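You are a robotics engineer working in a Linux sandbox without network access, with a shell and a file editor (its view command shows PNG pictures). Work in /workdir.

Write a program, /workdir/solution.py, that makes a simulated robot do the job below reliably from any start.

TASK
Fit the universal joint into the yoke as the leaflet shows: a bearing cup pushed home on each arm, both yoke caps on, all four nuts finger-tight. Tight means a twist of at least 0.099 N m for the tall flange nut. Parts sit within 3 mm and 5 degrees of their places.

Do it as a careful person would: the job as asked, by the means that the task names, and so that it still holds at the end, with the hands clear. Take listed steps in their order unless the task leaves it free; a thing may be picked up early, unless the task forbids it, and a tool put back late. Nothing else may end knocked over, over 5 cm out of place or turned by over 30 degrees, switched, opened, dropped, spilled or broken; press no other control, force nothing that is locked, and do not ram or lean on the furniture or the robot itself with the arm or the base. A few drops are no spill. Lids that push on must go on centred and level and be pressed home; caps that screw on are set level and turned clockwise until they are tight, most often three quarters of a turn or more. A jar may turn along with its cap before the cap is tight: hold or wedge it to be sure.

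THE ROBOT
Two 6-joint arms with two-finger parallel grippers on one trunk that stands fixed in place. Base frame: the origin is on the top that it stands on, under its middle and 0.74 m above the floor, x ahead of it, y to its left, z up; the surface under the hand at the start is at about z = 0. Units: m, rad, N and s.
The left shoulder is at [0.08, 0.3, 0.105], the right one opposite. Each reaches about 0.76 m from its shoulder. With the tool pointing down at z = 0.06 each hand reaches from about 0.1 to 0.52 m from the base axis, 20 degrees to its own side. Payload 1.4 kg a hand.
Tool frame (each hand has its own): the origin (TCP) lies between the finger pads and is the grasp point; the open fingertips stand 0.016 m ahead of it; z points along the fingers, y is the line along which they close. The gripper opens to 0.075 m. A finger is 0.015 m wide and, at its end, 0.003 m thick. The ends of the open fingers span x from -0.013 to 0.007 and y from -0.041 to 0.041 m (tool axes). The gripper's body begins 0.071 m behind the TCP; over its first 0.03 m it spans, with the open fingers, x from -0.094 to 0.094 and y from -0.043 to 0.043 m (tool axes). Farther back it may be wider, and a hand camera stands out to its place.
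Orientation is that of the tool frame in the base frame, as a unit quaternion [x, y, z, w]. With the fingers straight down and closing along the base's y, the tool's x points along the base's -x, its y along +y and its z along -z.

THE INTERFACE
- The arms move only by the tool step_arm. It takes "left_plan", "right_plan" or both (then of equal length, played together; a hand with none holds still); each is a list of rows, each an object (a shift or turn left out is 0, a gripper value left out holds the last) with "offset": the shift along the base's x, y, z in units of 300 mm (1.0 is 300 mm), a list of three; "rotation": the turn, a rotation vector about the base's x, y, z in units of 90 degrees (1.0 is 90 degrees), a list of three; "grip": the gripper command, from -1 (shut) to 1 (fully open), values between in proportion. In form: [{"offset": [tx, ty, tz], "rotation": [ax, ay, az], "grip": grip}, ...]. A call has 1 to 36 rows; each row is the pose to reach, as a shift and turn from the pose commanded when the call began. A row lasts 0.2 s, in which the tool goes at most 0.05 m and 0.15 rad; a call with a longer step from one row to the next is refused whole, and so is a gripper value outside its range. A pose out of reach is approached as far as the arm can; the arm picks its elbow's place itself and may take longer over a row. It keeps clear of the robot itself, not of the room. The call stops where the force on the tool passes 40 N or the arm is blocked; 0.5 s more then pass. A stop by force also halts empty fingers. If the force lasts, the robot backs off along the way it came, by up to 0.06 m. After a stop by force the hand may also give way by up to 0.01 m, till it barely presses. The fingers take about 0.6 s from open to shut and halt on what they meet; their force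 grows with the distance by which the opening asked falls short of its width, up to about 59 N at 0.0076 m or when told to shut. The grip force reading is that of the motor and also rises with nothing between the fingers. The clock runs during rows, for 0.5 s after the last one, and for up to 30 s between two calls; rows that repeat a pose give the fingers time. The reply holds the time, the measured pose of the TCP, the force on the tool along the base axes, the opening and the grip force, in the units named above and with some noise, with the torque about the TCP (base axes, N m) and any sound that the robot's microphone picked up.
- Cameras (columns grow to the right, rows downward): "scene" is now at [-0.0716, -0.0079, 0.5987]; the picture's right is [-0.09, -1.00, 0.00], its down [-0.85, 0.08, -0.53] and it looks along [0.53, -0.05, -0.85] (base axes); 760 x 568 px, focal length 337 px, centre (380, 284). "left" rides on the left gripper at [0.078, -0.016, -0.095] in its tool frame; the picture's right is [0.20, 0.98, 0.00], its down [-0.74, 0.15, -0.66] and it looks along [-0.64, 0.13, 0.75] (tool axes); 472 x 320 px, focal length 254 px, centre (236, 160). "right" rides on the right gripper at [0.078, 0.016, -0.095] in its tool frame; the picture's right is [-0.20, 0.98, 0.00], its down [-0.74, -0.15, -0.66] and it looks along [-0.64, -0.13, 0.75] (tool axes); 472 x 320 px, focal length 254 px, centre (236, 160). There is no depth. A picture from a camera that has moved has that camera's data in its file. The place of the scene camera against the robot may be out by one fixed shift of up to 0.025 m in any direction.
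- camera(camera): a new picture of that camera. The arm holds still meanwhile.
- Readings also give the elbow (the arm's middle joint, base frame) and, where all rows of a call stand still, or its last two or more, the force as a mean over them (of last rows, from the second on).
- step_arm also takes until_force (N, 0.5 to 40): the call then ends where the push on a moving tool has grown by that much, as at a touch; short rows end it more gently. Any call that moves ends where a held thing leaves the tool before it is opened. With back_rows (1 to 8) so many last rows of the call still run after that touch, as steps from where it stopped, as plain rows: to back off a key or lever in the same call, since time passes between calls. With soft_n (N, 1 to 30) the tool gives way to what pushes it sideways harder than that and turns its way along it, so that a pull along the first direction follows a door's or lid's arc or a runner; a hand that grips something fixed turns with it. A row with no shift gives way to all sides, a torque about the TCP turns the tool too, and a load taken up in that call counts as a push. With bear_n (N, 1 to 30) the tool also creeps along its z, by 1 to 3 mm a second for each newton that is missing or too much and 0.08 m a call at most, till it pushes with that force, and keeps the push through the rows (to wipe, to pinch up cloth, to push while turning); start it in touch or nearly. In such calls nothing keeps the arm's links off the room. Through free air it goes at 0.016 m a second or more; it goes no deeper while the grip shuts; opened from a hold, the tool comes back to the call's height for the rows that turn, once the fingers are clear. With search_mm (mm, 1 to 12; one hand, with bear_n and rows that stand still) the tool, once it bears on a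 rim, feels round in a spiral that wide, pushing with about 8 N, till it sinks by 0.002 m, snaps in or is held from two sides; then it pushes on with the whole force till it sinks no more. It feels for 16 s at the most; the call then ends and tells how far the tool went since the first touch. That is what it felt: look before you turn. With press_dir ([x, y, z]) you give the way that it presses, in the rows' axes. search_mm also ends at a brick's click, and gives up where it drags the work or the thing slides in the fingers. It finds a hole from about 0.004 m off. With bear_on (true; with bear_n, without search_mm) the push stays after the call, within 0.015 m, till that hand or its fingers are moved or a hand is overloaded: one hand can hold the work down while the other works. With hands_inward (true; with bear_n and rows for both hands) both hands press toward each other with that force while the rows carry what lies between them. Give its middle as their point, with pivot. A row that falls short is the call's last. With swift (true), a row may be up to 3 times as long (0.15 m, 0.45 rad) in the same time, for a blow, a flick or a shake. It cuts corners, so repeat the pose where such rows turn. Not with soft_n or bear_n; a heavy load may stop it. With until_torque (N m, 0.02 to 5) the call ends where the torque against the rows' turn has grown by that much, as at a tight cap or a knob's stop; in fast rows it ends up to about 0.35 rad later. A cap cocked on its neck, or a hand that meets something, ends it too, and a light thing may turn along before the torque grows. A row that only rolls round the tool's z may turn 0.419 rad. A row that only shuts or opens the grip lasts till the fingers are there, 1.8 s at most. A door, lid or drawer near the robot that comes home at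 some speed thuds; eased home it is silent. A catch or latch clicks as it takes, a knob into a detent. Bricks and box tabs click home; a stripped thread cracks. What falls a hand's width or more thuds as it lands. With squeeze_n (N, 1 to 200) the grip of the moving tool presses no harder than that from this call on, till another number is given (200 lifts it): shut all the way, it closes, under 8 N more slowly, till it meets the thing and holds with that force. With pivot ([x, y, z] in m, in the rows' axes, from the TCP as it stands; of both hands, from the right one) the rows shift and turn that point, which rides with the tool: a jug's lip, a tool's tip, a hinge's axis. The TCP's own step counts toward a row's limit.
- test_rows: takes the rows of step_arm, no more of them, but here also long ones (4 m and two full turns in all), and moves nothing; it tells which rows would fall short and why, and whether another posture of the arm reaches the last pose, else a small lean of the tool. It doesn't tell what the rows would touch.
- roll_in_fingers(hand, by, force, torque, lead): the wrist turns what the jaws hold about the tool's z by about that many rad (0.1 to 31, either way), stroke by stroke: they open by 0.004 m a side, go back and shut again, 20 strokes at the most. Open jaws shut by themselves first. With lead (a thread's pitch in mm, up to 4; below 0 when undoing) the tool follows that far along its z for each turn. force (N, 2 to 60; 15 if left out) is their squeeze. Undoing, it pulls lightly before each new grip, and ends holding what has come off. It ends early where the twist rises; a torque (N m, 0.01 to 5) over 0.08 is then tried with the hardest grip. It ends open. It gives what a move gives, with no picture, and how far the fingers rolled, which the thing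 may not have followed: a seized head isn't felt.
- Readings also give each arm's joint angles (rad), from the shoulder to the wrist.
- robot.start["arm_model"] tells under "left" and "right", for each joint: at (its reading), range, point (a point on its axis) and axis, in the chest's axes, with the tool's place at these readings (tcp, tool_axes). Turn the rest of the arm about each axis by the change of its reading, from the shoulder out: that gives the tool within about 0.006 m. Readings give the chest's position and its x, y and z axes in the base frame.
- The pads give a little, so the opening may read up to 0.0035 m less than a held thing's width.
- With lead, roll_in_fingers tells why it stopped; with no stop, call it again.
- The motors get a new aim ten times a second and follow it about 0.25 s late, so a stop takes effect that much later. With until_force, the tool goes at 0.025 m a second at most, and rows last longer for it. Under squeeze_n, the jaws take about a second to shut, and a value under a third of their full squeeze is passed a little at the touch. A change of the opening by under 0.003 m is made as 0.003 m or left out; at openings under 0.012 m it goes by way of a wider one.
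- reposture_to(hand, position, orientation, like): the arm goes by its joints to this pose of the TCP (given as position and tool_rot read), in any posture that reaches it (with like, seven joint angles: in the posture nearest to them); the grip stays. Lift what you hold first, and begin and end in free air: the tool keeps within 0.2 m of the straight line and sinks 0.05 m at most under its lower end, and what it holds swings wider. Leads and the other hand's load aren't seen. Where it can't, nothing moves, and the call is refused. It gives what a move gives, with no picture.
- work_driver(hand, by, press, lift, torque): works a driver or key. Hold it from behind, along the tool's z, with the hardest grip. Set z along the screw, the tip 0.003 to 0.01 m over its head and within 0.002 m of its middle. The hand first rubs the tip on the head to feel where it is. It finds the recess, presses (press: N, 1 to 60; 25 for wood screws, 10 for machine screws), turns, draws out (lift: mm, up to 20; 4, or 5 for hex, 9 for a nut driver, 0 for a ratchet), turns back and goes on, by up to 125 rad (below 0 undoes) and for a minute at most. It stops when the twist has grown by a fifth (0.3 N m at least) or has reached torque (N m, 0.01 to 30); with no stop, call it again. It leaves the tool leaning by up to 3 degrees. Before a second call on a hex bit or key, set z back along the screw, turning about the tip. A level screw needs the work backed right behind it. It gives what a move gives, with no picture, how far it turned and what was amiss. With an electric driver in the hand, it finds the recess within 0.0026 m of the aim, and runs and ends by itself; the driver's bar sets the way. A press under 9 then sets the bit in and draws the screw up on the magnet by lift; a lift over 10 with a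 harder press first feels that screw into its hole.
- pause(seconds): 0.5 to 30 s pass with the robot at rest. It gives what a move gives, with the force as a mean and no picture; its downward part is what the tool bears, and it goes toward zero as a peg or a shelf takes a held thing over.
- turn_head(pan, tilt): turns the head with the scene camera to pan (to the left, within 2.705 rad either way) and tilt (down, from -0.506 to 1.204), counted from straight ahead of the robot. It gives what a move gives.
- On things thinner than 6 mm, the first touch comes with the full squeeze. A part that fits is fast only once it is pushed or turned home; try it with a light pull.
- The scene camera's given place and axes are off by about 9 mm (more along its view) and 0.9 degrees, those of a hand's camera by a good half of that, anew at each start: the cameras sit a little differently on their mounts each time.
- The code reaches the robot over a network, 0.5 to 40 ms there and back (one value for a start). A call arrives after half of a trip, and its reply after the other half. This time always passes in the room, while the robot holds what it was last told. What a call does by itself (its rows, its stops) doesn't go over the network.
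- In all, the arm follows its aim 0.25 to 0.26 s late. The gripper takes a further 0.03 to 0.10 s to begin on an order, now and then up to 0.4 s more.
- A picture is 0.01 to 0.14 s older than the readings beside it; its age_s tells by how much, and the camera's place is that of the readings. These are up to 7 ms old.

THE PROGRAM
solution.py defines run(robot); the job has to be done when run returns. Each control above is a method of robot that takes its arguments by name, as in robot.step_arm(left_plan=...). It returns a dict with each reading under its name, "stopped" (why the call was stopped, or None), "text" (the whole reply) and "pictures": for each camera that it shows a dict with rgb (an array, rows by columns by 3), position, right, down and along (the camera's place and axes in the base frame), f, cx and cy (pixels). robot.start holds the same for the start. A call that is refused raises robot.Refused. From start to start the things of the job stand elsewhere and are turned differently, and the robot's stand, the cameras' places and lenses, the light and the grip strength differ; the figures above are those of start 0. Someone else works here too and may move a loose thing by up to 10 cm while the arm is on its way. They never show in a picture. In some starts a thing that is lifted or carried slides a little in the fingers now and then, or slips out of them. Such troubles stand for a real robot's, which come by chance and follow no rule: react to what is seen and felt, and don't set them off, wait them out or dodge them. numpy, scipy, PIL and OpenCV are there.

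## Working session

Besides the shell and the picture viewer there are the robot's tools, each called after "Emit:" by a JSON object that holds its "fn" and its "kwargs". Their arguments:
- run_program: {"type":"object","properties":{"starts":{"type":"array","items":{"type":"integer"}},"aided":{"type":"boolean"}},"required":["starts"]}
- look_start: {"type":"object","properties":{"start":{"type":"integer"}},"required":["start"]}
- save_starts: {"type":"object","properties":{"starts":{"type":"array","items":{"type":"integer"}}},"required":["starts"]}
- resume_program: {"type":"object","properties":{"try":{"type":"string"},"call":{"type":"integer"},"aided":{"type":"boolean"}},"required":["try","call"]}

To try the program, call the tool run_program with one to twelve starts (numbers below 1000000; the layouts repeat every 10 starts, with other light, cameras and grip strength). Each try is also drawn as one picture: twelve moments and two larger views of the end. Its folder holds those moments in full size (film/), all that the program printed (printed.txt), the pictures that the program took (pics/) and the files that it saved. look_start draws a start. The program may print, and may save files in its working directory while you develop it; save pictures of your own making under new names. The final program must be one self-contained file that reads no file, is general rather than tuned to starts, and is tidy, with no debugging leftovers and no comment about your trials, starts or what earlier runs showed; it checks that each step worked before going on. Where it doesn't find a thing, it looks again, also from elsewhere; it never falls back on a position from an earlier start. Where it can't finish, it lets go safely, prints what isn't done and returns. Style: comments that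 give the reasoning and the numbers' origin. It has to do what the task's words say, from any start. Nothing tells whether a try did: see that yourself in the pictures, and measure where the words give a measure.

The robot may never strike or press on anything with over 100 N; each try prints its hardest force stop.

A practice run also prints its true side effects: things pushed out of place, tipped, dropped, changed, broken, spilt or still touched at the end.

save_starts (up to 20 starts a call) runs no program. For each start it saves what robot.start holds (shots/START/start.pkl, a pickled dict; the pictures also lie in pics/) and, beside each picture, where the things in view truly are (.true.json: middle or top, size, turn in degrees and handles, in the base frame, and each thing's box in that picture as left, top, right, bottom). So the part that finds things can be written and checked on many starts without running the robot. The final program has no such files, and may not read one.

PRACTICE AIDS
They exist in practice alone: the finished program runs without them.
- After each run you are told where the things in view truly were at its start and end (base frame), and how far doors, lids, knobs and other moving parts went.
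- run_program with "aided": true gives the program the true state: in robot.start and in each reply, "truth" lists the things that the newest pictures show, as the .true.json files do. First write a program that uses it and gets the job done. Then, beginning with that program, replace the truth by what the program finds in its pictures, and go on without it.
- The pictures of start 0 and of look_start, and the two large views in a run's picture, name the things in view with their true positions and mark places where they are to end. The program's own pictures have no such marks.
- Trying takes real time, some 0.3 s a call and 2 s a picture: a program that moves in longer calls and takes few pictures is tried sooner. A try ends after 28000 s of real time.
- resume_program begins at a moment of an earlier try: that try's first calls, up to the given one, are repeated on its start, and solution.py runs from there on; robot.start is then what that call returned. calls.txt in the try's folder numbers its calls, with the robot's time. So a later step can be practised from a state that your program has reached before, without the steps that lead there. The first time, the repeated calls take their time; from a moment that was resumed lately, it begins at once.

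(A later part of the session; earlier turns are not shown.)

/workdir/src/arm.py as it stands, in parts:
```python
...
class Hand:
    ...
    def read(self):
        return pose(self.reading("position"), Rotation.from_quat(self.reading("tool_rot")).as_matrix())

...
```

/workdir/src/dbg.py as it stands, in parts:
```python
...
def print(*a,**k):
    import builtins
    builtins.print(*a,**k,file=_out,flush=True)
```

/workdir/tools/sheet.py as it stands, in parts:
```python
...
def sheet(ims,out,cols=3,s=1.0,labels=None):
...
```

```bash
cd /workdir && cat src/arm.py
```

```text
# ---------------------------------------------------------------- arms

MOVING = [0, 1, 3, 4, 5, 6]     # the third of the seven joints listed is a dummy
LIMIT_BERTH = 0.05              # rad kept from a joint's end: the arm's aim lies about that far off


class Trouble(Exception):
    """A step did not go as planned."""


def hand_balls(width, mount, load=None):
    """The hand, and a load (shape, pose in the hand), as balls in the tool's frame: x, y, z, radius."""
    skin = np.vstack([FINGER_SKIN + width / 2 * EY, (FINGER_SKIN + width / 2 * EY) * [1, -1, 1]])
    if load:
        skin = np.vstack([skin, carry(load[1], load[0].points[::max(1, len(load[0].points) // 50)])])
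    camera, stalk = mount[:3, 3] - 0.009 * mount[:3, 2], np.array([-0.014, 0, -0.125])
    groups = [(skin, 0), (grid((-82, -44, -4), (-31, 0, 31), [-70]) * MM, 14),
              (grid((-62, -30, -2), np.array([-1, 1]) * (width / 2 / MM + 14), [-60]) * MM, 13),
              (grid([-44], [0], (-100, -135, -170, -205)) * MM, 36),
              (np.linspace(stalk, camera, 4)[1:3], 11), ([camera], 20)]
    return np.vstack([np.c_[points, np.full(len(points), radius * MM)] for points, radius in groups])


def hanging(yaw, pitch=0.0, roll=0.0):
    """Axes of a tool that points down, its camera looking toward yaw; pitch leans the fingers that way."""
    return turn(yaw * EZ) @ turn(-pitch * EY) @ turn(roll * EX) @ np.diag([-1.0, 1, -1])


class Chain:
    """An arm's geometry as the robot describes it. All methods take many postures at once."""

    def __init__(self, model, chest):
        self.zero, self.limits = np.array(model["at"])[MOVING], np.array(model["range"])[MOVING]
        self.points, self.axes = np.array(model["point"])[MOVING] + chest, unit(np.array(model["axis"])[MOVING])
        u, _, v = np.linalg.svd(np.array(model["tool_axes"]).T)
        self.tip = pose(np.add(model["tcp"], chest), u @ v)
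        self.cross = np.cross(np.eye(3), self.axes[:, None])
        self.base = self.points[0] * [1, 1, 0]

    def links(self, joints):
        """How each of the six links has moved from the described posture."""
        angles = (np.asarray(joints) - self.zero)[..., None, None]
        turns = np.eye(3) + np.sin(angles) * self.cross + (1 - np.cos(angles)) * (self.cross @ self.cross)
        moves = np.zeros(turns.shape[:-2] + (4, 4))
        moves[..., :3, :3], moves[..., 3, 3] = turns, 1
        moves[..., :3, 3] = self.points - (turns @ self.points[..., None])[..., 0]
        for k in range(1, 6):
            moves[..., k, :, :] = moves[..., k - 1, :, :] @ moves[..., k, :, :]
        return moves

    def tool(self, joints):
        return self.links(joints)[..., 5, :, :] @ self.tip

    def hinges(self, joints):
        """A point of each joint's axis, the axes, and the tool's pose."""
        moves = self.links(joints)
        turns = moves[..., :3, :3]
        return ((turns @ self.points[..., None])[..., 0] + moves[..., :3, 3], (turns @ self.axes[..., None])[..., 0],
                moves[..., 5, :, :] @ self.tip)

    def levers(self, joints):
        """The moment of a unit weight at the wrist about each joint."""
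        points, axes, _ = self.hinges(joints)
        return (np.cross(points[..., 5:, :] - points, -EZ) * axes).sum(-1)

    def solve(self, places, seed=None):
        """Joints for these tool poses with the elbow up; NaN where the arm is too short."""
        places = np.array(places, float).reshape(-1, 4, 4)
        joints = np.tile([0, 0.1, 1.9, 0.9, math.pi / 2, 0] if seed is None else seed, (len(places), 1))
        if seed is None:        # turn the base toward the wrist and the last joint toward the tool's yaw
            wrists = places[:, :3] @ inverse(self.tip) @ np.r_[self.points[5], 1] - self.base
            bearings = np.arctan2(wrists[:, 1], wrists[:, 0])
            joints[:, 0] = bearings * self.axes[0, 2]
            joints[:, 5] = wrap(np.arctan2(-places[:, 0, 1], places[:, 1, 1]) - bearings) * self.axes[5, 2]
        for _ in range(25):
            points, axes, tools = self.hinges(joints)
            misses = np.c_[places[:, :3, 3] - tools[:, :3, 3],
                           turn_vector(places[:, :3, :3] @ tools[:, :3, :3].transpose(0, 2, 1))]
            if np.abs(misses).max() < 1e-6:
                break
            slopes = np.concatenate([np.cross(axes, tools[:, None, :3, 3] - points), axes], -1)
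            steps = np.linalg.solve(slopes @ slopes.transpose(0, 2, 1) + 1e-5 * np.eye(6), slopes @ misses[..., None])[..., 0]
            joints += steps / np.maximum(1, np.abs(steps).max(1, keepdims=True) / 0.4)
        joints[np.abs(misses).max(1) > 2e-4] = np.nan
        return joints


class Link:
    """The robot, and its newest readings."""

    def __init__(self, robot):
        self.robot, self.now = robot, dict(robot.start)

    def do(self, control, **arguments):
        reply = getattr(self.robot, control)(**arguments)
        self.now.update(reply)
        return reply


class Hand:
    """One arm with its gripper and camera. Poses in and out are true ones, not the motors' readings."""

    def __init__(self, link, side):
        self.link, self.side = link, side
        self.chain = Chain(link.now["arm_model"][side], np.array(link.now["chest position"]))
        self.errors = np.zeros(12)      # each joint's offset, and its sag for each metre of lever
        self.play = np.zeros(6)         # what the last sighting showed beyond that, in the joints
        self.sightings = []
        self.bench_tint = None
        self.grip, self.aim = 1.0, self.motors
        picture = Picture(link.now["pictures"][side])
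        self.told_mount = inverse(self.read) @ picture.told
        self.mount = self.told_mount
        self.find_fingers(picture)

    def reading(self, name):
        return self.link.now[f"{self.side}_{name}"]

    @property
    def width(self):
        return self.reading("grip_width")

    @property
    def read(self):
        return pose(self.reading("position"), Rotation.from_quat(self.reading("tool_rot")).as_matrix())

    @property
    def motors(self):
        """The tool's pose is read more finely than the joints, so the joints are reckoned from it."""
        rough = np.array(self.reading("joint angles"))[MOVING]
        fine = self.chain.solve(self.read, rough)[0]
        return fine if np.abs(fine - rough).max() < 0.05 else rough

    def bend(self, joints, errors=None):
        errors = self.errors if errors is None else errors
        return errors[..., :6] + errors[..., 6:12] * self.chain.levers(joints)

    @property
    def joints(self):
        motors = self.motors
        return motors + self.bend(motors) + self.play

    @property
    def place(self):
        return self.chain.tool(self.joints)

    def to_motors(self, joints):
        return joints - self.play - self.bend(joints - self.errors[:6])

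    def margin(self, joints):
        """How far the motors stay from their limits; far below 0 where there is no posture."""
        motors = self.to_motors(joints)
        room = np.minimum(motors - self.chain.limits[:, 0], self.chain.limits[:, 1] - motors).min(-1)
        return np.nan_to_num(room, nan=-9.0)

    def fingers(self, width=None):
        width = self.width if width is None else width
        return [(FINGERS[side], pose(side * width / 2 * EY)) for side in (1, -1)]

    # ---- seeing

    def find_fingers(self, picture):
        """The fingers are in every picture: where they show tells how the camera truly sits."""
        picture.camera = self.told_mount
        starts = [pose(self.told_mount[:3, 2] * depth * MM) for depth in range(-12, 13, 4)]
        found = picture.search(self.fingers(), starts, 26, level=False)
        match = max((picture.fit(self.fingers(), start, np.eye(4), belief(4, 0.3), reaches=(6, 4, 3, 2, 2))
                     for _, start in found[:4]), key=lambda match: match.share)
        if match.share > 0.7:
            self.mount = inverse(match.place) @ self.told_mount
        return match.share > 0.7

    def look(self):
        picture = Picture(self.link.do("camera", camera=self.side)["pictures"][self.side], self.bench_tint)
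        self.bench_tint = picture.bench_tint
        picture.motors = self.motors
        picture.tool = self.place
        picture.camera = picture.tool @ self.mount
        picture.in_front = [(shape, inverse(self.mount) @ T) for shape, T in self.fingers()]
        return picture

    def calibrate(self, anchor):
        """Fit the joints' errors to the sightings of one level thing; gives that thing's better pose.

        Each sighting is (motors, the thing's pose in the tool's frame).
        """
        motors, seen = (np.array(column) for column in zip(*self.sightings))
        middle = pose(AXIS_HEIGHT * MM * EZ)
        # Offsets of a few degrees, sag of about one, and a camera known to a millimetre.
        spreads = np.r_[np.full(6, 3 * DEG), np.full(6, 3 * DEG), np.full(3, 0.7 * MM), np.full(3, 0.3 * DEG),
                        0.02, 0.02, 3 * DEG]

        def thing(x):
            return nudged(anchor, np.r_[x[18:20], 0, 0, 0, x[20]])

        def misses(scaled):
            x = scaled * spreads
            places = self.chain.tool(motors + self.bend(motors, x)) @ nudged(np.eye(4), x[12:18]) @ seen @ middle
            target = thing(x) @ middle
            shifts, turns = places[:, :3, 3] - target[:3, 3], turn_vector(places[:, :3, :3] @ target[:3, :3].T)
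            return np.r_[shifts.ravel() / (0.6 * MM), turns.ravel() / (0.3 * DEG), scaled]

        x = least_squares(misses, np.zeros(21), loss="soft_l1", f_scale=2).x * spreads
        self.errors, self.play = x[:12], np.zeros(6)
        self.misses = misses(x / spreads)
        return thing(x)

    def correct(self, picture, true, seen):
        """A fixed thing at its true pose showed as if at another: the hand is off by the difference."""
        shift = true @ inverse(seen)
        picture.tool, picture.camera = shift @ picture.tool, shift @ picture.camera
        joints = self.chain.solve(picture.tool, picture.motors)[0]
        if np.isfinite(joints).all():
            self.play = joints - picture.motors - self.bend(picture.motors)

    # ---- its own room

    def balls(self, joints, width=None, load=None):
        """Centres (for each posture) and radii of balls that stand for the fingers, a load, the hand and the arm."""
        points, _, tools = self.chain.hinges(np.reshape(joints, (-1, 6)))
        local = hand_balls(self.width if width is None else width, self.mount, load)
        centres = local[:, :3] @ tools[:, :3, :3].transpose(0, 2, 1) + tools[:, None, :3, 3]
        links = [points[:, k] + share * (points[:, k + 1] - points[:, k]) for k in (1, 2) for share in (0.4, 0.6, 0.8, 1)]
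        return np.concatenate([centres, np.stack(links, 1)], 1), np.r_[local[:, 3], np.full(len(links), 0.045)]

    # ---- moving

    def run(self, path, grip=None, pressing=False, **options):
        """Send rows through these postures; gives why the call ended early, or None.

        Rows count from the arm's own aim, which lies a little off where it stands. In free air that
        lag is kept, so each move takes out the miss of the one before. While pressing it must not
        add up, so then the rows count from the posture that was last aimed at.
        """
        here, rows = self.chain.tool(self.aim if pressing else self.motors), []
        motors = self.to_motors(np.array(path))
        if grip is not None:
            self.grip = grip
        for there in self.chain.tool(motors):
            step = gap(here, there)
            rows.append({"offset": (step[:3] / 0.3).tolist(), "rotation": (step[3:] / (math.pi / 2)).tolist(),
                         "grip": self.grip})
        reply = self.link.do("step_arm", **{self.side + "_plan": rows}, **options)
        ending = reply["stopped"] or ("out of reach" if "out of reach" in reply["text"] else None)
        self.aim = self.motors if ending else motors[-1]
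        return ending

    def aimed(self, pressing):
        return self.aim + self.bend(self.aim) + self.play if pressing else self.joints

    def line(self, places, pace, start):
        """Postures, a row apart, on straight lines through the poses."""
        poses, last = [], self.chain.tool(start)
        for place in places:
            step = gap(last, place)
            count = max(1, math.ceil(size(step[:3]) / pace), math.ceil(size(step[3:]) / 0.12))
            poses += [nudged(last, step * (k + 1) / count) for k in range(count)]
            last = place
        return self.chain.solve(poses, start)

    def glide(self, *places, pace=0.02, rest=1, pressing=False, **options):
        path = self.line(places, pace, self.aimed(pressing))
        if self.margin(path).min() < -0.02:
            raise Trouble("a straight move is out of reach")
        return self.run(list(path) + [path[-1]] * rest, pressing=pressing, **options)

    def still(self, rows=1, **options):
        return self.run([self.aimed(True)] * rows, pressing=True, **options)

    def open_to(self, width, **options):
        """The grip command runs from -1 to 1 over the 75 mm of the opening."""
        return self.still(2, grip=float(np.clip(width / 0.0375 - 1, -1, 1)), **options)


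class Room:
    """What the arms must keep clear of."""

    def __init__(self, hands):
        self.hands = hands
        self.things = []        # (shape, pose)

    def clearance(self, hand, joints, width=None, load=None, things=None):
        """The least distance from anything, for each posture."""
        centres, radii = hand.balls(joints, width, load)
        room = centres[..., 2].copy()
        for shape, place in self.things if things is None else things:
            near = np.linalg.norm(centres - place[:3, 3], axis=-1) - radii < shape.reach + 0.04
            if near.any():
                room[near] = np.minimum(room[near], shape.distance(carry(inverse(place), centres[near])))
        # Columns of the robot itself: the camera mast and the arms' feet.
        for foot, radius, top in [(np.zeros(3), 0.06, 0.05), (np.zeros(3), 0.04, 0.7)] + [
                (other.chain.base, 0.06, 0.15) for other in self.hands]:
            beside = np.linalg.norm((centres - foot)[..., :2], axis=-1) - radius
            distance = np.hypot(np.maximum(beside, 0), np.maximum(centres[..., 2] - top, 0))
            own = slice(None, -8) if foot is hand.chain.base else slice(None)
            room[:, own] = np.minimum(room, distance)[:, own]
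        room = (room - radii).min(1)
        for other in self.hands:
            if other is not hand:
                theirs, their_radii = other.balls(other.joints)
                mine, big = radii > 0.01, their_radii > 0.01
                apart = np.linalg.norm(centres[:, mine, None] - theirs[0, big], axis=-1)
                room = np.minimum(room, (apart - radii[mine, None] - their_radii[big]).min((1, 2)) - 0.06)
        return np.nan_to_num(room, nan=-1.0)

    def route(self, hand, goal, width=None, load=None, berth=0.016):
        """Postures close together, and their clearances, from where the hand is to the goal; or None.

        The shortest way through random postures near the straight one. A leg is only checked once a
        way uses it. Near the two ends it need not be clearer than they are.
        """
        start, chance = hand.joints, np.random.default_rng(0)
        ends = hand.chain.tool(np.array([start, goal]))[:, :3, 3]
        ends_clear = self.clearance(hand, [start, goal], width, load)

        def spare(joints):
            clear = self.clearance(hand, joints, width, load)
            away = np.linalg.norm(hand.chain.tool(joints)[:, None, :3, 3] - ends, axis=-1)
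            return clear, clear - np.minimum(berth, (ends_clear - MM + 0.12 * away).min(1))

        shares = np.clip(chance.uniform(-0.5, 1.5, (400, 1)), 0, 1)
        noise = chance.normal(size=(400, 6)) * [0.12, 0.35, 0.35, 0.3, 0.1, 0.1] * chance.uniform(0.1, 1.3, (400, 1))
        nodes = start + shares * (goal - start) + noise
        nodes = nodes[hand.margin(nodes) > LIMIT_BERTH]
        nodes = np.vstack([start, goal, nodes[spare(nodes)[1] > 0][:120]])
        marks = np.c_[nodes * [0.2, 0.15, 0.12, 0.08, 0.08, 0.05], hand.chain.tool(nodes)[:, :3, 3]]
        lengths = np.linalg.norm(marks[:, None] - marks, axis=-1)
        costs, legs = lengths * (1 + lengths) + 0.05, {}
        for _ in range(300):
            total, before = dijkstra(costs, indices=1, return_predecessors=True)
            if not np.isfinite(total[0]):
                break
            a, way = 0, []
            while a != 1:
                b = before[a]
                if (a, b) not in legs:
                    joints = np.linspace(nodes[a], nodes[b], 2 + int(lengths[a, b] / 0.008))[1:]
                    clear, room = spare(joints)
                    if room.min() < 0:
                        costs[a, b] = costs[b, a] = 0       # no leg
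                        break
                    legs[a, b] = joints, clear
                way.append(legs[a, b])
                a = b
            else:
                return tuple(np.concatenate(column) for column in zip(*way))
        return None

    def travel(self, hand, goal, width=None, load=None):
        """Go to a posture round all that is in the way, slowly where it is near."""
        way = self.route(hand, goal, None if width is None else max(width, hand.width), load)
        if way is None:
            raise Trouble("there is no clear way")
        joints, clear = way
        places, rows = hand.chain.tool(joints), []
        last = hand.place
        for k in range(len(joints) - 1):
            step = gap(last, places[k + 1])
            if size(step[:3]) > np.clip(clear[max(k - 3, 0):k + 5].min(), 0.012, 0.04) or size(step[3:]) > 0.125:
                rows.append(joints[k])
                last = places[k]
        rows += [goal, goal]
        grip = None if width is None else width / 0.0375 - 1
        for first in range(0, len(rows), 36):
            ending = hand.run(rows[first:first + 36], grip, pressing=first > 0)
            if ending:
                raise Trouble(ending)
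```

```bash
cd /workdir && cat src/dbg.py src/xa.py src/xb.py; cat tools/mk.sh tools/x.sh tools/env.py tools/ds.py
```

```text
import pickle as _pk
def draw(pic,items,s=3,crop=None,rgb=None):
    im=cv2.resize(np.clip(pic.smooth,0,255).astype(np.uint8) if rgb is None else rgb,None,fx=s,fy=s,interpolation=cv2.INTER_CUBIC)
    cols=[(255,0,255),(0,255,255),(255,255,0),(255,80,0),(0,255,0)]
    for k,(shape,T) in enumerate(items):
        w,q,pixels,normals=pic.trace(shape,T,items[:k]+items[k+1:])
        for p,n in zip(pixels,normals):
            t=n[::-1]*[1,-1]*0.7
            a,b=((p+0.5-t)*s-0.5)*16,((p+0.5+t)*s-0.5)*16
            cv2.line(im,tuple(int(v) for v in a),tuple(int(v) for v in b),cols[k%5],1,cv2.LINE_AA,4)
    if crop: im=im[int(crop[1]*s):int(crop[3]*s),int(crop[0]*s):int(crop[2]*s)]
    return im
SC=np.array([1e3]*3+[180/np.pi]*3)
def fmt(v,n=1): return '['+' '.join(f'{x:.{n}f}' for x in np.ravel(v))+']'
def g6(A,B): return fmt(gap(A,B)*SC)
def p6(T): return g6(np.eye(4),T)
# ---- checkpoints and logging for development
import io as _io,os as _os
class _P(_pk.Pickler):
    def persistent_id(s,o):
        if o is s.robot: return ('robot',)
        if isinstance(o,type) and globals().get(o.__name__) is o and o.__module__==__name__: return ('g',o.__name__)
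        if isinstance(o,Shape):
            for k,v in globals().items():
                if v is o: return ('g',k)
            for k,v in FINGERS.items():
                if v is o: return ('f',k)
class _U(_pk.Unpickler):
    def persistent_load(s,i): return s.robot if i[0]=='robot' else globals()[i[1]] if i[0]=='g' else FINGERS[i[1]]
CALLS=[0];SHOTS=[]
def keep(name,state,robot):
    with open(f'ck_{name}.pkl','wb') as f:
        p=_P(f);p.robot=robot;p.dump((CALLS[0],state))
    print(f'== checkpoint {name} at call {CALLS[0]}')
def restore(path,robot):
    with open(path,'rb') as f:
        u=_U(f);u.robot=robot;CALLS[0],state=u.load()
    return state
_do=Link.do
def _logged(self,control,**k):
    r=_do(self,control,**k);CALLS[0]+=1
    if control=='camera': self.rgb=r['pictures'][k['camera']]['rgb']
    else:
        extra=[l for l in r['text'].split('\n') if l and not l.startswith(('left_','right_','chest','head','t:','left joints allow','right joints allow'))]
        if extra or r['stopped']: print(f'   [{CALLS[0]}] {control}',r['stopped'],extra)
    return r
Link.do=_logged
def snap(pic,items,name='',s=2):
    im=draw(pic,items,s);cv2.putText(im,f'{CALLS[0]} {name}',(3,18),0,0.7,(255,255,0),2)
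    cv2.imwrite(f'd{CALLS[0]:04d}.jpg',im[:,:,::-1],[1,90])
def truth(link,name): return [t for t in link.now.get('truth',[]) if name in t['name']]
def state(h,tag=''): print(f'[{CALLS[0]}] {tag} t={h.link.now["t"]} p={fmt(h.place[:3,3]*1e3)} F={h.reading("ft_force")} M={h.reading("torque")} w={h.width*1e3:.1f} g={h.reading("gripper_force")}')
_out=open('log.txt','w') if __name__!='__main__' else None
def print(*a,**k):
    import builtins
    builtins.print(*a,**k,file=_out,flush=True)


def blobs(mask, least=4):
    count, _, stats, centres = cv2.connectedComponentsWithStats(mask.astype(np.uint8))
    return [(centres[k], stats[k, 4]) for k in range(1, count) if stats[k, 4] >= least]

def flat(xy, z, yaw): return pose([xy[0], xy[1], z], turn(yaw * EZ))
def yaw_of(T): return heading(T[:3, 0])
AX = pose(0.066 * EZ)

def find_yoke(pic):
    best = []
    for centre, area in blobs(pic.like('yellow', 1.3) > 0.4, 30):
        p = pic.on_level(centre, (AXIS_HEIGHT - 12) * MM)
        if size(p[:2]) > 0.9: continue
        best += pic.search(single(YOKE), [flat(p, 0, a * DEG) for a in range(-90, 90, 6)], 8)[:1]
    best.sort(key=lambda r: -r[0])
    T = best[0][1]
    m = pic.fit(single(YOKE), T, T, belief([20, 20, 0.1], [0.1, 0.1, 10]))
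    return m.place, best[0][0], m.share

def view(hand, target, yaw, pitch, dist, up):
    R = hanging(yaw * DEG, pitch * DEG)
    ray = hand.mount[:3, :3] @ unit([0, -math.tan(up * DEG), 1])
    return pose(target - R @ (hand.mount[:3, 3] + ray * dist), R)

def bearing(hand, p): return heading(np.asarray(p)[:3] - hand.chain.base)

def sight_yoke(hand, pic, Y, rough=False, others=(), extra=()):
    pieces = single(YOKE) + list(extra)
    start = Y
    if rough:
        res = pic.search(pieces, [pose(pic.camera[:3, 2] * d * MM) @ Y @ spin(a * DEG * EZ) for d in (-20, -10, 0, 10, 20) for a in (-6, 0, 6)], 70, others, level=False)
        ms = [pic.fit(pieces, T, Y, belief(20, 4), others, reaches=(10, 8, 6, 4, 3, 2, 2)) for _, T in res[:3]]
        return max(ms, key=lambda m: m.share)
    return pic.fit(pieces, start, Y, belief(3, 1), others, reaches=(7, 5, 3, 2, 2))

class S: pass

def go(s, T, width=None, load=None):
    h = s.h; q = h.chain.solve(T)[0]
    s.room.things = [(YOKE, s.Y)] + [(a, s.Y @ b) for a, b in s.fixed] + s.furniture + [(a, b) for a, b in s.loose]
    print(f'[{CALLS[0]}] go margin {h.margin(q):.2f} clear {s.room.clearance(h, q, width, load)[0]*1e3:.1f}')
    if h.margin(q) < 0.02: raise Trouble('reach')
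    s.room.travel(h, q, width, load)

def true_pose(t, s=None):
    T = flat(t['centre'], t['centre'][2], t['yaw'] * DEG)
    if 'cup' in t['name']: T = T @ spin(math.pi / 2 * EZ)
    if 'board' in t['name'] or 'leaflet' in t['name']: T[2, 3] = 0
    return T if s is None else s.shift @ T

def setup(robot, true_yoke):
    s = S(); s.link = Link(robot); s.h = h = Hand(s.link, 'right'); s.l = Hand(s.link, 'left')
    s.room = Room([s.h, s.l]); s.fixed = []; s.loose = []
    s.truth0 = robot.start['truth']
    pic = Picture(robot.start['pictures']['scene'])
    s.Y, score, share = find_yoke(pic); print('yoke', p6(s.Y), score, share)
    s.furniture = [(sh, true_pose(t)) for n, sh in (('board', BOARD), ('joint leaflet', LEAFLET)) for t in s.truth0 if n in t['name']]
    b = bearing(h, s.Y[:3, 3]) / DEG
    for k, (yaw, pitch, dist, up) in enumerate([(0, 25, 0.22, 18), (-45, 10, 0.2, 18), (-85, 20, 0.2, 20), (-40, 35, 0.19, 22), (0, 0, 0.18, 18), (0, 50, 0.27, 22), (45, 30, 0.2, 22), (95, 5, 0.19, 18)]):
        T = view(h, s.Y[:3, 3] + 0.06 * EZ, b + yaw, pitch, dist, up)
        if h.margin(h.chain.solve(T))[0] < 0.05 or s.room.clearance(h, h.chain.solve(T))[0] < 0.005: continue
        go(s, T)
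        pic = h.look()
        m = sight_yoke(h, pic, s.Y, rough=k < 3)
        print(k, 'share', round(m.share, 2), m.count, g6(s.Y @ AX, m.place @ AX))
        snap(pic, [(YOKE, m.place)], 'cal')
        if m.share > 0.55:
            h.sightings.append((pic.motors, inverse(pic.tool) @ m.place))
            s.Y = h.calibrate(s.Y)
    print('errors', fmt(h.errors / DEG), 'Y', p6(s.Y))
    s.shift = pose(np.r_[s.Y[:2, 3] - true_yoke, 0])
    s.furniture = [(a, s.shift @ b) for a, b in s.furniture]
    s.loose = [(sh, true_pose(t, s)) for n, sh in (('spider', SPIDER), ('cup', CUP), ('cap', CAP), ('nut', NUT)) for t in s.truth0 if n in t['name']]
    return s

def take(s, shape, k=0):
    i = [i for i, (a, b) in enumerate(s.loose) if a is shape][k]
    return s.loose.pop(i)[1]

def locate(h, shape, T, radius=40, yaws=(0,), others=(), spread=None):
    pic = h.look()
    res = pic.search(single(shape), [pose(T[:3, 3], turn(a * DEG * EZ) @ T[:3, :3]) for a in yaws], radius, others)
    m = pic.fit(single(shape), res[0][1], res[0][1], belief([5, 5, 0.5], [0.4, 0.4, 10]) if spread is None else spread, others)
    print(f'[{CALLS[0]}] locate score {res[0][0]:.2f} share {m.share:.2f} n {m.count}', g6(T, m.place))
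    snap(pic, [(shape, m.place)], 'locate')
    return m.place

def held(h, pic, shape, G, others=()):
    T = pic.tool @ G
    m = pic.fit(single(shape), T, T, belief([2, 0.5, 2], [3, 6, 3], pic.tool[:3, :3]), others, reaches=(6, 4, 3, 2, 2))
    G2 = inverse(pic.tool) @ m.place
    return G2, m

def both(s, shape=None, G=None, tag=''):
    h = s.h; pic = h.look()
    m = sight_yoke(h, pic, s.Y, others=[(shape, pic.tool @ G)] if shape else (), extra=s.fixed)
    g = g6(s.Y @ AX, m.place @ AX)
    if m.share > 0.4: h.correct(pic, s.Y, m.place)
    items = [(YOKE, s.Y)] + [(a, s.Y @ b) for a, b in s.fixed]
    txt = ''
    if shape:
        G2, m2 = held(h, pic, shape, G, items)
        txt = f'held {m2.share:.2f} n {m2.count} {g6(G, G2)}'
        G = G2; items.append((shape, pic.tool @ G))
    print(f'[{CALLS[0]}] {tag} yoke {m.share:.2f} n {m.count} {g} {txt}')
    snap(pic, items, tag)
    return G

def corner_grasp(yaw, pitch, corner):
    """the pad's front corner at this place (mm) in the part's frame"""
    R = hanging(yaw, pitch * DEG)
    return pose((np.array(corner) - R @ [7, 0, 15.8]) * MM, R)

def best(s, Ts, width, load=None):
    h = s.h; s.room.things = [(YOKE, s.Y)] + s.furniture + [(a, b) for a, b in s.loose]
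    Ts = np.array(Ts); q = h.chain.solve(Ts.reshape(-1, 4, 4))
    v = np.minimum(h.margin(q) / 0.3, s.room.clearance(h, q, width, load) / 0.005).reshape(len(Ts), -1).min(1)
    print('best', fmt(v, 2)); return int(v.argmax())

def reach(s, shape, P, A, width, heights=(40, 15, 0, 0), yaws=(0,)):
    h = s.h
    go(s, pose(heights[0] * MM * EZ) @ P @ A, width)
    P = locate(h, shape, P, 40, yaws)
    for z in heights[1:]:
        h.glide(pose(z * MM * EZ) @ P @ A, rest=2, pace=0.012)
        P = locate(h, shape, P, 8)
        print('  miss', g6(P @ A, h.place))
    return P

def seat_spider(s):
    h = s.h; link = s.link
    P = take(s, SPIDER)
    As = [spin((k + 0.5) * math.pi / 2 * EZ) @ corner_grasp(0, 40, (-1, 0, 3)) for k in range(4)]
    A = As[best(s, [P @ A for A in As], 0.05)]
    P = reach(s, SPIDER, P, A, 0.05, yaws=(-4, 0, 4))
    h.open_to(0, squeeze_n=35); state(h, 'closed')
    G = inverse(h.place) @ P
    h.glide(pose(0.03 * EZ) @ h.place); state(h, 'lifted')
    pic = h.look(); G2, m = held(h, pic, SPIDER, G); print(m.share, g6(G, G2)); G = G2
    seats = [s.Y @ pose(0.066 * EZ, turn(k * math.pi / 2 * EZ)) for k in range(4)]
    seat = seats[best(s, [[T @ inverse(G), pose(0.04 * EZ) @ T @ inverse(G)] for T in seats], 0.04)]
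    go(s, pose(0.04 * EZ) @ seat @ inverse(G), load=(SPIDER, G))
    G = both(s, SPIDER, G, tag='over')
    for z in (18, 14, 14, 3, -2):
        h.glide(pose(z * MM * EZ) @ seat @ inverse(G), rest=2, pace=0.01)
        G = both(s, SPIDER, G, tag=f'z{z}'); print('  miss', g6(seat, h.place @ G), near(s, 'spider', seat[:3, 3]))
    h.open_to(0.042)
    h.glide(pose(0.035 * EZ) @ h.place)
    s.fixed = [(SPIDER, AX)]
    both(s, tag='done'); print(near(s, 'spider', seat[:3, 3]))

def near(s, name, p):
    ts = truth(s.link, name)
    if not ts: return None
    t = min(ts, key=lambda t: size(carry(s.shift, t['centre']) - p[:3]))
    return fmt(carry(inverse(s.Y) @ s.shift, t['centre']) * 1e3, 0), t['yaw'], t['tilt']

def grab(s, shape, C, A, width, force=35, **k):
    h = s.h
    C = reach(s, shape, C, A, width, **k)
    h.open_to(0, squeeze_n=force); state(h, 'closed')
    G = inverse(h.place) @ C
    h.glide(pose(0.03 * EZ) @ h.place); state(h, 'lifted')
    pic = h.look(); G, m = held(h, pic, shape, G); snap(pic, [(shape, pic.tool @ G)], 'held'); print(m.share, g6(inverse(A), G))
    return G

def push_pose(lean, twist):
    """closed fingers behind the cup, in the cup's frame"""
    R = hanging(0, lean * DEG) @ turn(twist * DEG * EZ)
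    tips = grid((-7, 7), (-2.5, 2.5), [15.8]) @ R.T
    front = tips[tips[:, 0] > tips[:, 0].max() - 0.5].mean(0)
    return pose((np.array([-CUP_HALF, 0, 0]) - front) * MM, R)

def cup_seat(s, k): return s.Y @ AX @ spin(k * math.pi / 2 * EZ) @ pose([0.0322, 0, 0], turn(math.pi * EZ))
def yo(s, T): return g6(np.eye(4), inverse(s.Y) @ T)

KJ = np.array([350, 350, 350, 11, 13, 9.])
def press(h, force, at, hold=2, base=None):
    pts, axes, tool = h.chain.hinges(h.joints)
    dq = np.cross(axes, at - pts) @ force / KJ
    a, b = h.aimed(True), (h.joints if base is None else base) + dq
    n = 1 + int(np.abs(b - a).max() / 0.04)
    return h.run(list(np.linspace(a, b, n + 1)[1:]) + [b] * hold, pressing=True)
def yo(s, T): return g6(np.eye(4), inverse(s.Y) @ T)
def run(robot):
    s = restore('/workdir/runs/019_start9/ck_cal.pkl', robot); h = s.h; link = s.link
    C = take(s, CUP, 0)
    A = corner_grasp(0, 10, (5, 0, -3))
    G = grab(s, CUP, C, A, 0.04, 35)
    spot = np.array([0.20, -0.02, 0]); b = bearing(h, spot)
    P = flat(spot, 0.0135, b - 90 * DEG)
    go(s, pose(0.03 * EZ) @ P @ inverse(G), load=(CUP, G))
    for z in (6, 2, -1):
        h.glide(pose(z * MM * EZ) @ P @ inverse(G), rest=2, pace=0.008); state(h)
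    h.open_to(0.04)
    h.glide(pose(0.03 * EZ) @ h.place)
    for k in range(3):
        P = locate(h, CUP, P, 30); print(near(s, 'cup', spot)); h.still(10)
    A = spin(math.pi * EZ) @ pose((np.array([CUP_HALF - 5, 0, -4]) + [7, 0, 15.8]) * MM, hanging(0))
    keep('laid', s, robot)
    G = grab(s, CUP, P, A, 0.04, 50)
    keep('inside', s, robot)
#!/bin/bash
# mk.sh a.py b.py ... -> solution.py
cat "$@" > /workdir/solution.py; python3 -m py_compile /workdir/solution.py
cd /workdir; tools/mk.sh src/geo.py src/parts.py src/vision.py src/arm.py src/dbg.py src/xa.py src/xb.py
import sys,pickle,json,time,glob;sys.path.insert(0,'/workdir/tools')
from sheet import sheet
import os
for _m in ('geo','parts','vision','arm','dbg'):
    if os.path.exists(f'/workdir/src/{_m}.py'): exec(compile(open(f'/workdir/src/{_m}.py').read(),f'/workdir/src/{_m}.py','exec'))
np.set_printoptions(linewidth=200,suppress=True)
import sys,glob,cv2
sys.path.insert(0,'/workdir/tools');from sheet import sheet
# ds.py run 'lo-hi,n,...' cols scale [crop]
d=glob.glob(f'/workdir/runs/{int(sys.argv[1]):03d}_*')[0]
fs=[]
for part in sys.argv[2].split(','):
    lo,hi=(part.split('-')*2)[:2] if '-' not in part else part.split('-')
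    fs+=[f for f in sorted(glob.glob(d+'/d[0-9]*.jpg')) if int(lo)<=int(f.split('/')[-1][1:5])<=int(hi)]
ims=[cv2.imread(f)[:,:,::-1] for f in fs]
lab=None
if len(sys.argv)>5:
    c=eval(sys.argv[5]);ims=[i[c[1]:c[3],c[0]:c[2]] for i in ims];lab=[f.split('/')[-1][1:-4] for f in fs]
sheet(ims,'/workdir/v/a.png',int(sys.argv[3]),float(sys.argv[4]),lab);print(len(ims))
```

View /workdir/start0/pics/000_scene.png

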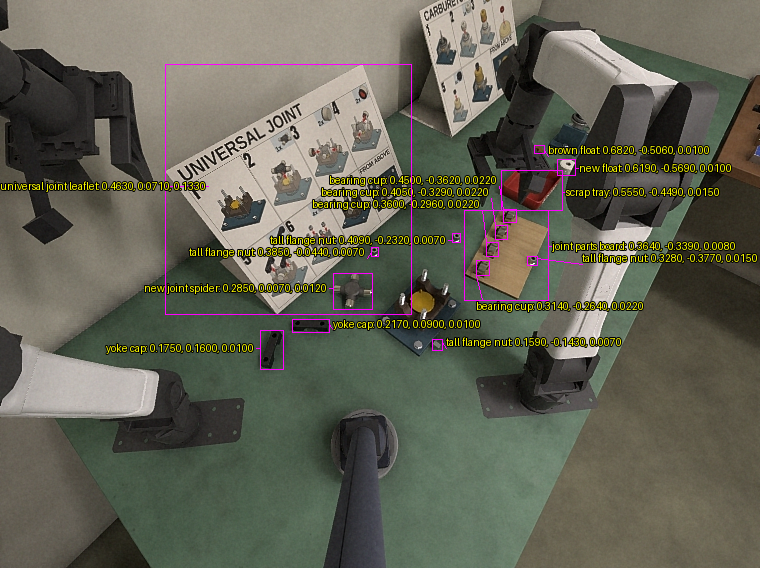

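```bash
cd /workdir && cat tools/sheet.py tools/t4.py tools/t6.py; ls shots/0 shots/0/pics; cat shots/0/pics/*scene.true.json | head -c 5000; echo; ls runs/029_start9; cat runs/029_start9/log.txt | head -60
```

```text
import sys,pickle,glob
import numpy as np,cv2
def sheet(ims,out,cols=3,s=1.0,labels=None):
    ims=[cv2.resize(i,None,fx=s,fy=s,interpolation=cv2.INTER_CUBIC if s>1 else cv2.INTER_AREA) for i in ims]
    h=max(i.shape[0] for i in ims);w=max(i.shape[1] for i in ims);rows=-(-len(ims)//cols)
    W=np.zeros((rows*h,cols*w,3),np.uint8)
    for k,i in enumerate(ims):
        i=i.copy()
        if labels is not None: cv2.putText(i,str(labels[k]),(3,14),0,0.5,(255,255,0),1)
        W[k//cols*h:k//cols*h+i.shape[0],k%cols*w:k%cols*w+i.shape[1]]=i
    cv2.imwrite(out,W[:,:,::-1])
if __name__=='__main__':
    L=pickle.load(open(sys.argv[1],'rb'));idx=eval(sys.argv[2]);
    crop=eval(sys.argv[6]) if len(sys.argv)>6 else None
    ims=[L[i]['pic']['rgb'] for i in idx]
    if crop: ims=[i[crop[1]:crop[3],crop[0]:crop[2]] for i in ims]
    sheet(ims,sys.argv[3],int(sys.argv[4]),float(sys.argv[5]),[f"{i} {L[i]['tag']}" for i in idx])
exec(open('tools/env.py').read());exec(open('src/xa.py').read())
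class R: pass
LAY={}
for i in range(10):
    Ys=[]
    for j in range(4):
        st=pickle.load(open(f'shots/{i+10*j}/start.pkl','rb'));pic=Picture(st['pictures']['scene'])
        tr=json.load(open(glob.glob(f'shots/{i+10*j}/pics/*scene*.true.json')[0]))['things']
        try:Y,sc,sh=find_yoke(pic)
        except Exception as e: print(i,j,'fail');continue
        d=[np.array(t['centre'])-pic.on_level([(t['box'][0]+t['box'][2])/2-.5,(t['box'][1]+t['box'][3])/2-.5],t['centre'][2]) for t in tr if 'box' in t and t['name'].split()[-1] in('nut','cup','spider','cap')]
        Ys.append(np.r_[Y[:2,3]+np.median(d,0)[:2],wrap(yaw_of(Y)+1.3,math.pi)-1.3,sc,sh])
    y=np.median(Ys,0);Y=flat(y,0,y[2]);LAY[i]=Y
    r=R();r.start=st;L=Link(r);h=Hand(L,'right');l=Hand(L,'left');room=Room([h]);room.things=[(YOKE,Y)]+[(LEAFLET,true_pose(t)) for t in tr if 'joint leaflet' in t['name']]
    b=bearing(h,Y[:3,3]);print(i,fmt(y[:2]*1e3,0),round(y[2]/DEG),'r',round(size((Y[:3,3]-h.chain.base)[:2]),3),'bearing',round(b/DEG),'scores',fmt(np.array(Ys)[:,3],2))
    for k in range(4):
        seat=Y@AX@spin(k*math.pi/2*EZ)@pose([0.0322,0,0],turn(math.pi*EZ));ok=[]
        for inside,p in [(True,p) for p in(-5,0,15,30)]+[(False,p) for p in(0,15,30,37,44)]:
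            A=cup_grasp(p,inside,below=3.5);q=h.chain.solve([seat@pose([-d*MM,0,0])@A for d in(10,30)])
            if h.margin(q).min()>0.05: ok.append(f"{'in' if inside else 'out'}{p}:{room.clearance(h,q,0.027).min()*1e3:.0f}")
        print('    ','saddle' if k%2==0 else 'free  ',round(wrap(y[2]+k*math.pi/2-b)/DEG),*ok)
pickle.dump(LAY,open('v/lay.pkl','wb'))
exec(open('/workdir/tools/env.py').read())
import builtins; print=builtins.print
for n in (9,0,6):
  st=pickle.load(open(f'shots/{n}/start.pkl','rb'))
  for side in ('right','left'):
    ch=Chain(st['arm_model'][side],np.array(st['chest position']))
    p,a,T=ch.hinges(np.array([0,0,0,0,math.pi/2,0.]))
    if n==9: print(side,'\n',np.c_[p*1e3,a,ch.limits].round(3),'\n',T.round(4))
    print(n, side, st[side+'_position'], st[side+'_joint angles'], st['head pan, tilt'], st['pictures']['scene']['position'], st['pictures']['scene']['f'])
shots/0:
pics
start.pkl

shots/0/pics:
000_left.json
000_left.png
000_left.true.json
000_right.json
000_right.png
000_right.true.json
000_scene.json
000_scene.png
000_scene.true.json
{"time_s": 0.0, "things": [{"name": "new joint spider", "centre": [0.285, 0.007, 0.012], "size": [0.077, 0.077, 0.024], "yaw": 167.0, "tilt": 0, "foot_top_z": [0.0, 0.024], "box": [333, 273, 372, 309]}, {"name": "bearing cup", "centre": [0.314, -0.264, 0.022], "size": [0.027, 0.027, 0.017], "yaw": -36.0, "tilt": 90, "foot_top_z": [0.008, 0.035], "box": [476, 260, 489, 275]}, {"name": "bearing cup", "centre": [0.36, -0.296, 0.022], "size": [0.027, 0.027, 0.017], "yaw": -36.0, "tilt": 90, "foot_top_z": [0.008, 0.035], "box": [486, 242, 498, 256]}, {"name": "bearing cup", "centre": [0.405, -0.329, 0.022], "size": [0.027, 0.027, 0.017], "yaw": -36.0, "tilt": 90, "foot_top_z": [0.008, 0.035], "box": [495, 225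, 507, 239]}, {"name": "bearing cup", "centre": [0.45, -0.362, 0.022], "size": [0.027, 0.027, 0.017], "yaw": -36.0, "tilt": 90, "foot_top_z": [0.008, 0.035], "box": [503, 209, 516, 222]}, {"name": "yoke cap", "centre": [0.217, 0.09, 0.01], "size": [0.066, 0.016, 0.019], "yaw": -96.0, "tilt": 0, "foot_top_z": [0.0, 0.019], "box": [292, 319, 329, 332]}, {"name": "yoke cap", "centre": [0.175, 0.16, 0.01], "size": [0.066, 0.016, 0.019], "yaw": 166.0, "tilt": 0, "foot_top_z": [0.0, 0.019], "box": [260, 330, 283, 369]}, {"name": "tall flange nut", "centre": [0.385, -0.044, 0.007], "size": [0.016, 0.016, 0.013], "yaw": 90.0, "tilt": 0, "foot_top_z": [0.0, 0.013], "box": [371, 247, 378, 256]}, {"name": "tall flange nut", "centre": [0.409, -0.232, 0.007], "size": [0.016, 0.016, 0.013], "yaw": 94.0, "tilt": 0, "foot_top_z": [0.0, 0.013], "box": [452, 233, 460, 242]}, {"name": "tall flange nut", "centre": [0.159, -0.143, 0.007], "size": [0.016, 0.016, 0.013], "yaw": 134.0, "tilt": 90, "foot_top_z": [-0.003, 0.018], "box": [432, 339, 442, 350]}, {"name": "tall flange nut", "centre": [0.328, -0.377, 0.015], "size": [0.016, 0.016, 0.013], "yaw": 149.0, "tilt": 0, "foot_top_z": [0.008, 0.021], "box": [527, 256, 537, 265]}, {"name": "joint parts board", "centre": [0.364, -0.339, 0.008], "size": [0.216, 0.116, 0.015], "yaw": -36.0, "tilt": 0, "foot_top_z": [0.0, 0.015], "box": [464, 210, 548, 300]}, {"name": "scrap tray", "centre": [0.555, -0.449, 0.015], "size": [0.13, 0.1, 0.03], "yaw": -45.0, "tilt": 0, "foot_top_z": [0.0, 0.03], "box": [501, 170, 562, 210]}, {"name": "universal joint leaflet", "centre": [0.463, 0.071, 0.133], "size": [0.42, 0.193, 0.265], "yaw": -46.0, "tilt": 0, "foot_top_z": [0.0, 0.265], "box": [165, 64, 411, 314]}, {"name": "new float", "centre": [0.619, -0.569,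 0.01], "size": [0.04, 0.04, 0.02], "yaw": -45.0, "tilt": 0, "foot_top_z": [0.0, 0.02], "box": [557, 159, 575, 175]}, {"name": "brown float", "centre": [0.682, -0.506, 0.01], "size": [0.04, 0.04, 0.02], "yaw": -45.0, "tilt": 0, "foot_top_z": [0.0, 0.02], "box": [534, 145, 544, 153]}]}
calls.txt
ck_laid.pkl
d0014.jpg
d0016.jpg
d0018.jpg
d0020.jpg
d0023.jpg
d0030.jpg
d0032.jpg
d0034.jpg
film
film.png
log.txt
pics
printed.txt
solution.py
[12] go margin 0.52 clear 36.2
[14] locate score 0.20 share 0.83 n 89 [-1.0 -1.0 -0.5 -0.0 0.0 1.4]
[16] locate score 0.21 share 0.79 n 87 [0.0 1.4 -0.7 -0.0 0.1 -0.8]
  miss [0.1 -1.0 15.4 0.2 -0.1 0.4]
[18] locate score 0.17 share 0.86 n 86 [1.2 0.1 -0.7 -0.0 0.4 -1.0]
  miss [-1.2 -0.1 0.5 -0.1 -0.3 1.1]
[20] locate score 0.20 share 0.87 n 87 [0.3 -0.1 -0.3 -0.0 0.4 0.1]
  miss [-1.6 0.6 -0.1 0.0 -0.4 0.2]
[21] closed t=30.5 p=[329.5 -289.2 33.4] F=[1.9, -0.1, 2.1] M=[0.02, 0.04, 0.03] w=25.9 g=30.7
[22] lifted t=31.7 p=[329.7 -288.7 62.5] F=[-0.3, -0.2, -2.1] M=[-0.03, -0.05, -0.02] w=25.9 g=30.8
0.8205128205128205 [-0.2 -0.5 0.5 -0.1 1.4 -0.8]
[23] go margin 0.40 clear 24.7
[25]  t=42.1 p=[206.5 -25.0 33.8] F=[-0.5, -0.2, 0.6] M=[-0.08, 0.05, 0.02] w=25.9 g=30.3
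[26]  t=43.2 p=[208.6 -23.3 30.0] F=[-0.4, 0.4, 1.9] M=[-0.01, 0.01, 0.0] w=25.9 g=30.5
[27]  t=44.4 p=[207.3 -23.1 27.0] F=[1.7, 1.9, 2.9] M=[-0.01, 0.02, 0.01] w=25.9 g=30.8
[30] locate score 0.23 share 0.84 n 88 [1.3 2.4 -0.2 0.1 0.3 0.9]
('[-127 -91 14]', -116.0, 90)
[32] locate score 0.22 share 0.89 n 88 [0.2 -0.1 -0.3 0.1 0.3 0.0]
('[-127 -91 14]', -116.0, 90)
[34] locate score 0.24 share 0.84 n 88 [0.1 -0.1 -0.3 0.1 0.2 0.1]
('[-127 -91 14]', -116.0, 90)
== checkpoint laid at call 35
[35] go margin 0.38 clear 48.6
```

```bash
cd /workdir && cat > tools/t7.py <<'EOF'
exec(open('/workdir/tools/env.py').read())
import builtins; print=builtins.print
ims=[]
for n in range(10):
  st=pickle.load(open(f'shots/{n}/start.pkl','rb'))
  tr=json.load(open(glob.glob(f'shots/{n}/pics/*scene*.true.json')[0]))['things']
  ims.append(st['pictures']['scene']['rgb'])
  print(n,'head',st['head pan, tilt'],'R',st['right_position'],'L',st['left_position'])
  print('   ',' | '.join(f"{t['name'].split()[-1]} {t['centre'][0]*1e3:.0f},{t['centre'][1]*1e3:.0f},{t['centre'][2]*1e3:.0f} y{t['yaw']:.0f} t{t['tilt']}" for t in tr))
sheet(ims[:6],'v/a.png',3,0.85,list(range(6)))
sheet(ims[6:],'v/b.png',2,0.9,list(range(6,10)))
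EOF
python3 tools/t7.py
```

```text
0 head [-0.089, 1.014] R [0.3986, -0.2971, 0.131] L [0.3079, 0.297, 0.2951]
    spider 285,7,12 y167 t0 | cup 314,-264,22 y-36 t90 | cup 360,-296,22 y-36 t90 | cup 405,-329,22 y-36 t90 | cup 450,-362,22 y-36 t90 | cap 217,90,10 y-96 t0 | cap 175,160,10 y166 t0 | nut 385,-44,7 y90 t0 | nut 409,-232,7 y94 t0 | nut 159,-143,7 y134 t90 | nut 328,-377,15 y149 t0 | board 364,-339,8 y-36 t0 | tray 555,-449,15 y-45 t0 | leaflet 463,71,133 y-46 t0 | float 619,-569,10 y-45 t0 | float 682,-506,10 y-45 t0
1 head [-0.463, 1.08] R [0.397, -0.2975, 0.1313] L [0.2998, 0.2413, 0.1324]
    spider 214,40,12 y157 t0 | cup 359,-176,22 y-50 t90 | cup 395,-219,22 y-50 t90 | cup 431,-262,22 y-50 t90 | cup 467,-305,22 y-50 t90 | cap 116,1,10 y-12 t0 | cap 106,-170,10 y-39 t0 | nut 183,-212,7 y79 t0 | nut 305,-409,7 y-99 t0 | nut 592,-270,7 y-17 t0 | board 388,-261,8 y-50 t0 | tray 555,-449,15 y-45 t0 | leaflet 493,64,133 y-58 t0 | float 619,-569,10 y-45 t0 | float 682,-506,10 y-45 t0
2 head [-0.291, 1.154] R [0.3985, -0.2978, 0.131] L [0.3976, 0.2974, 0.1328]
    spider 154,6,12 y-22 t0 | cup 225,-270,22 y-94 t90 | cup 221,-326,22 y-94 t90 | cup 217,-382,22 y-94 t90 | cap 359,48,10 y4 t0 | cap 148,163,10 y-8 t0 | nut 327,-86,17 y103 t0 | nut 280,-380,7 y33 t0 | nut 363,-105,7 y-75 t0 | nut 259,-197,7 y-156 t0 | board 187,-352,8 y-94 t0 | leaflet 571,-68,133 y-98 t0 | tray 275,-560,15 y-90 t0 | float 325,-690,10 y-90 t0 | float 235,-690,10 y-90 t0
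3 head [-0.492, 1.093] R [0.3993, -0.2975, 0.1309] L [0.3001, 0.2417, 0.2949]
    spider 191,-350,12 y131 t0 | cup 369,-311,22 y-46 t90 | cup 408,-351,22 y-46 t90 | cup 447,-391,22 y-46 t90 | cup 486,-431,22 y-46 t90 | cap 312,-79,10 y-154 t0 | cap 34,156,10 y-102 t0 | nut 308,-444,7 y-7 t0 | nut 216,-48,7 y-128 t0 | nut 397,-172,7 y83 t0 | nut 546,-309,7 y-164 t0 | board 405,-394,8 y-46 t0 | tray 555,-520,15 y-45 t0 | leaflet 484,36,133 y-39 t0 | float 682,-576,10 y-45 t0 | float 619,-640,10 y-45 t0
4 head [-0.25, 1.194] R [0.3985, -0.2972, 0.131] L [0.3991, 0.2973, 0.1169]
    spider 175,176,12 y-137 t0 | cup 263,-201,22 y-90 t90 | cup 263,-257,22 y-90 t90 | cup 263,-313,22 y-90 t90 | cup 262,-369,22 y-90 t90 | cap 222,80,10 y173 t0 | cap 413,262,10 y-24 t0 | nut 142,-447,7 y-141 t0 | nut 365,-203,7 y70 t0 | nut 389,-2,7 y126 t0 | nut 161,-52,7 y172 t0 | board 231,-285,8 y-90 t0 | leaflet 535,-60,133 y-90 t0 | tray 275,-510,15 y-90 t0 | float 325,-640,10 y-90 t0 | float 235,-640,10 y-90 t0
5 head [0.045, 1.031] R [0.3997, -0.2978, 0.1307] L [0.3962, 0.297, 0.1314]
    spider 314,206,12 y-77 t0 | cup 296,-200,22 y-83 t90 | cup 302,-255,22 y-83 t90 | cup 309,-311,22 y-83 t90 | cup 315,-367,22 y-83 t90 | cap 165,318,10 y175 t0 | cap 436,-45,10 y-133 t0 | nut 262,-219,15 y-145 t0 | nut 160,-241,7 y174 t0 | nut 175,-97,7 y58 t0 | nut 372,-138,7 y176 t0 | board 274,-287,8 y-83 t0 | tray 275,-510,15 y-90 t0 | leaflet 614,40,133 y-94 t0 | float 325,-640,10 y-90 t0 | float 235,-640,10 y-90 t0
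6 head [-0.637, 1.173] R [0.1584, -0.5393, 0.1312] L [0.3973, 0.2972, 0.1325]
    spider 347,-18,12 y107 t0 | cup 297,-362,22 y-88 t90 | cup 299,-418,22 y-88 t90 | cup 300,-474,22 y-88 t90 | cup 302,-530,22 y-88 t90 | cap 107,-103,10 y-131 t0 | cap 72,119,10 y-108 t0 | nut -37,-474,7 y-43 t0 | nut 315,-289,7 y-118 t0 | nut 355,-232,7 y-160 t0 | nut 263,-353,15 y134 t0 | tray 225,-660,15 y-90 t0 | board 267,-447,8 y-88 t0 | float 185,-790,10 y-90 t0 | float 275,-790,10 y-90 t0
7 head [-0.073, 1.072] R [0.3989, -0.2972, 0.131] L [0.3983, 0.2975, 0.1318]
    spider 194,236,12 y-70 t0 | cup 224,-232,22 y-95 t90 | cup 219,-288,22 y-95 t90 | cup 215,-344,22 y-95 t90 | cap 340,368,10 y77 t0 | cap 427,235,10 y-127 t0 | nut 303,-163,7 y-79 t0 | nut 96,1,7 y-111 t0 | nut 281,-237,7 y125 t0 | nut 158,-233,15 y87 t0 | leaflet 580,-128,133 y-99 t0 | board 185,-314,8 y-95 t0 | tray 275,-510,15 y-90 t0 | float 325,-640,10 y-90 t0 | float 235,-640,10 y-90 t0
8 head [-0.131, 1.007] R [0.3998, -0.2975, 0.1307] L [0.3969, 0.2972, 0.1325]
    spider 407,-25,12 y99 t0 | cup 316,-234,22 y-90 t90 | cup 315,-290,22 y-90 t90 | cup 315,-346,22 y-90 t90 | cup 314,-402,22 y-90 t90 | cap 418,123,10 y-116 t0 | cap 398,244,10 y141 t0 | nut 129,-229,7 y18 t0 | nut 114,-43,7 y134 t0 | nut 411,-178,7 y34 t0 | nut 183,-73,7 y-54 t0 | board 283,-319,8 y-90 t0 | tray 275,-510,15 y-90 t0 | leaflet 618,-109,133 y-97 t0 | float 325,-640,10 y-90 t0 | float 235,-640,10 y-90 t0
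9 head [-0.394, 0.997] R [0.3976, -0.2976, 0.1319] L [0.3983, 0.2976, 0.1329]
    spider 357,-38,12 y80 t0 | cup 305,-289,22 y-86 t90 | cup 309,-345,22 y-86 t90 | cup 314,-401,22 y-86 t90 | cap 409,51,10 y40 t0 | cap 182,176,10 y135 t0 | nut 199,-201,7 y-51 t0 | nut 132,-164,7 y67 t0 | nut 352,-221,7 y-88 t0 | board 280,-376,8 y-86 t0 | leaflet 589,-161,133 y-83 t0 | tray 275,-610,15 y-90 t0
```

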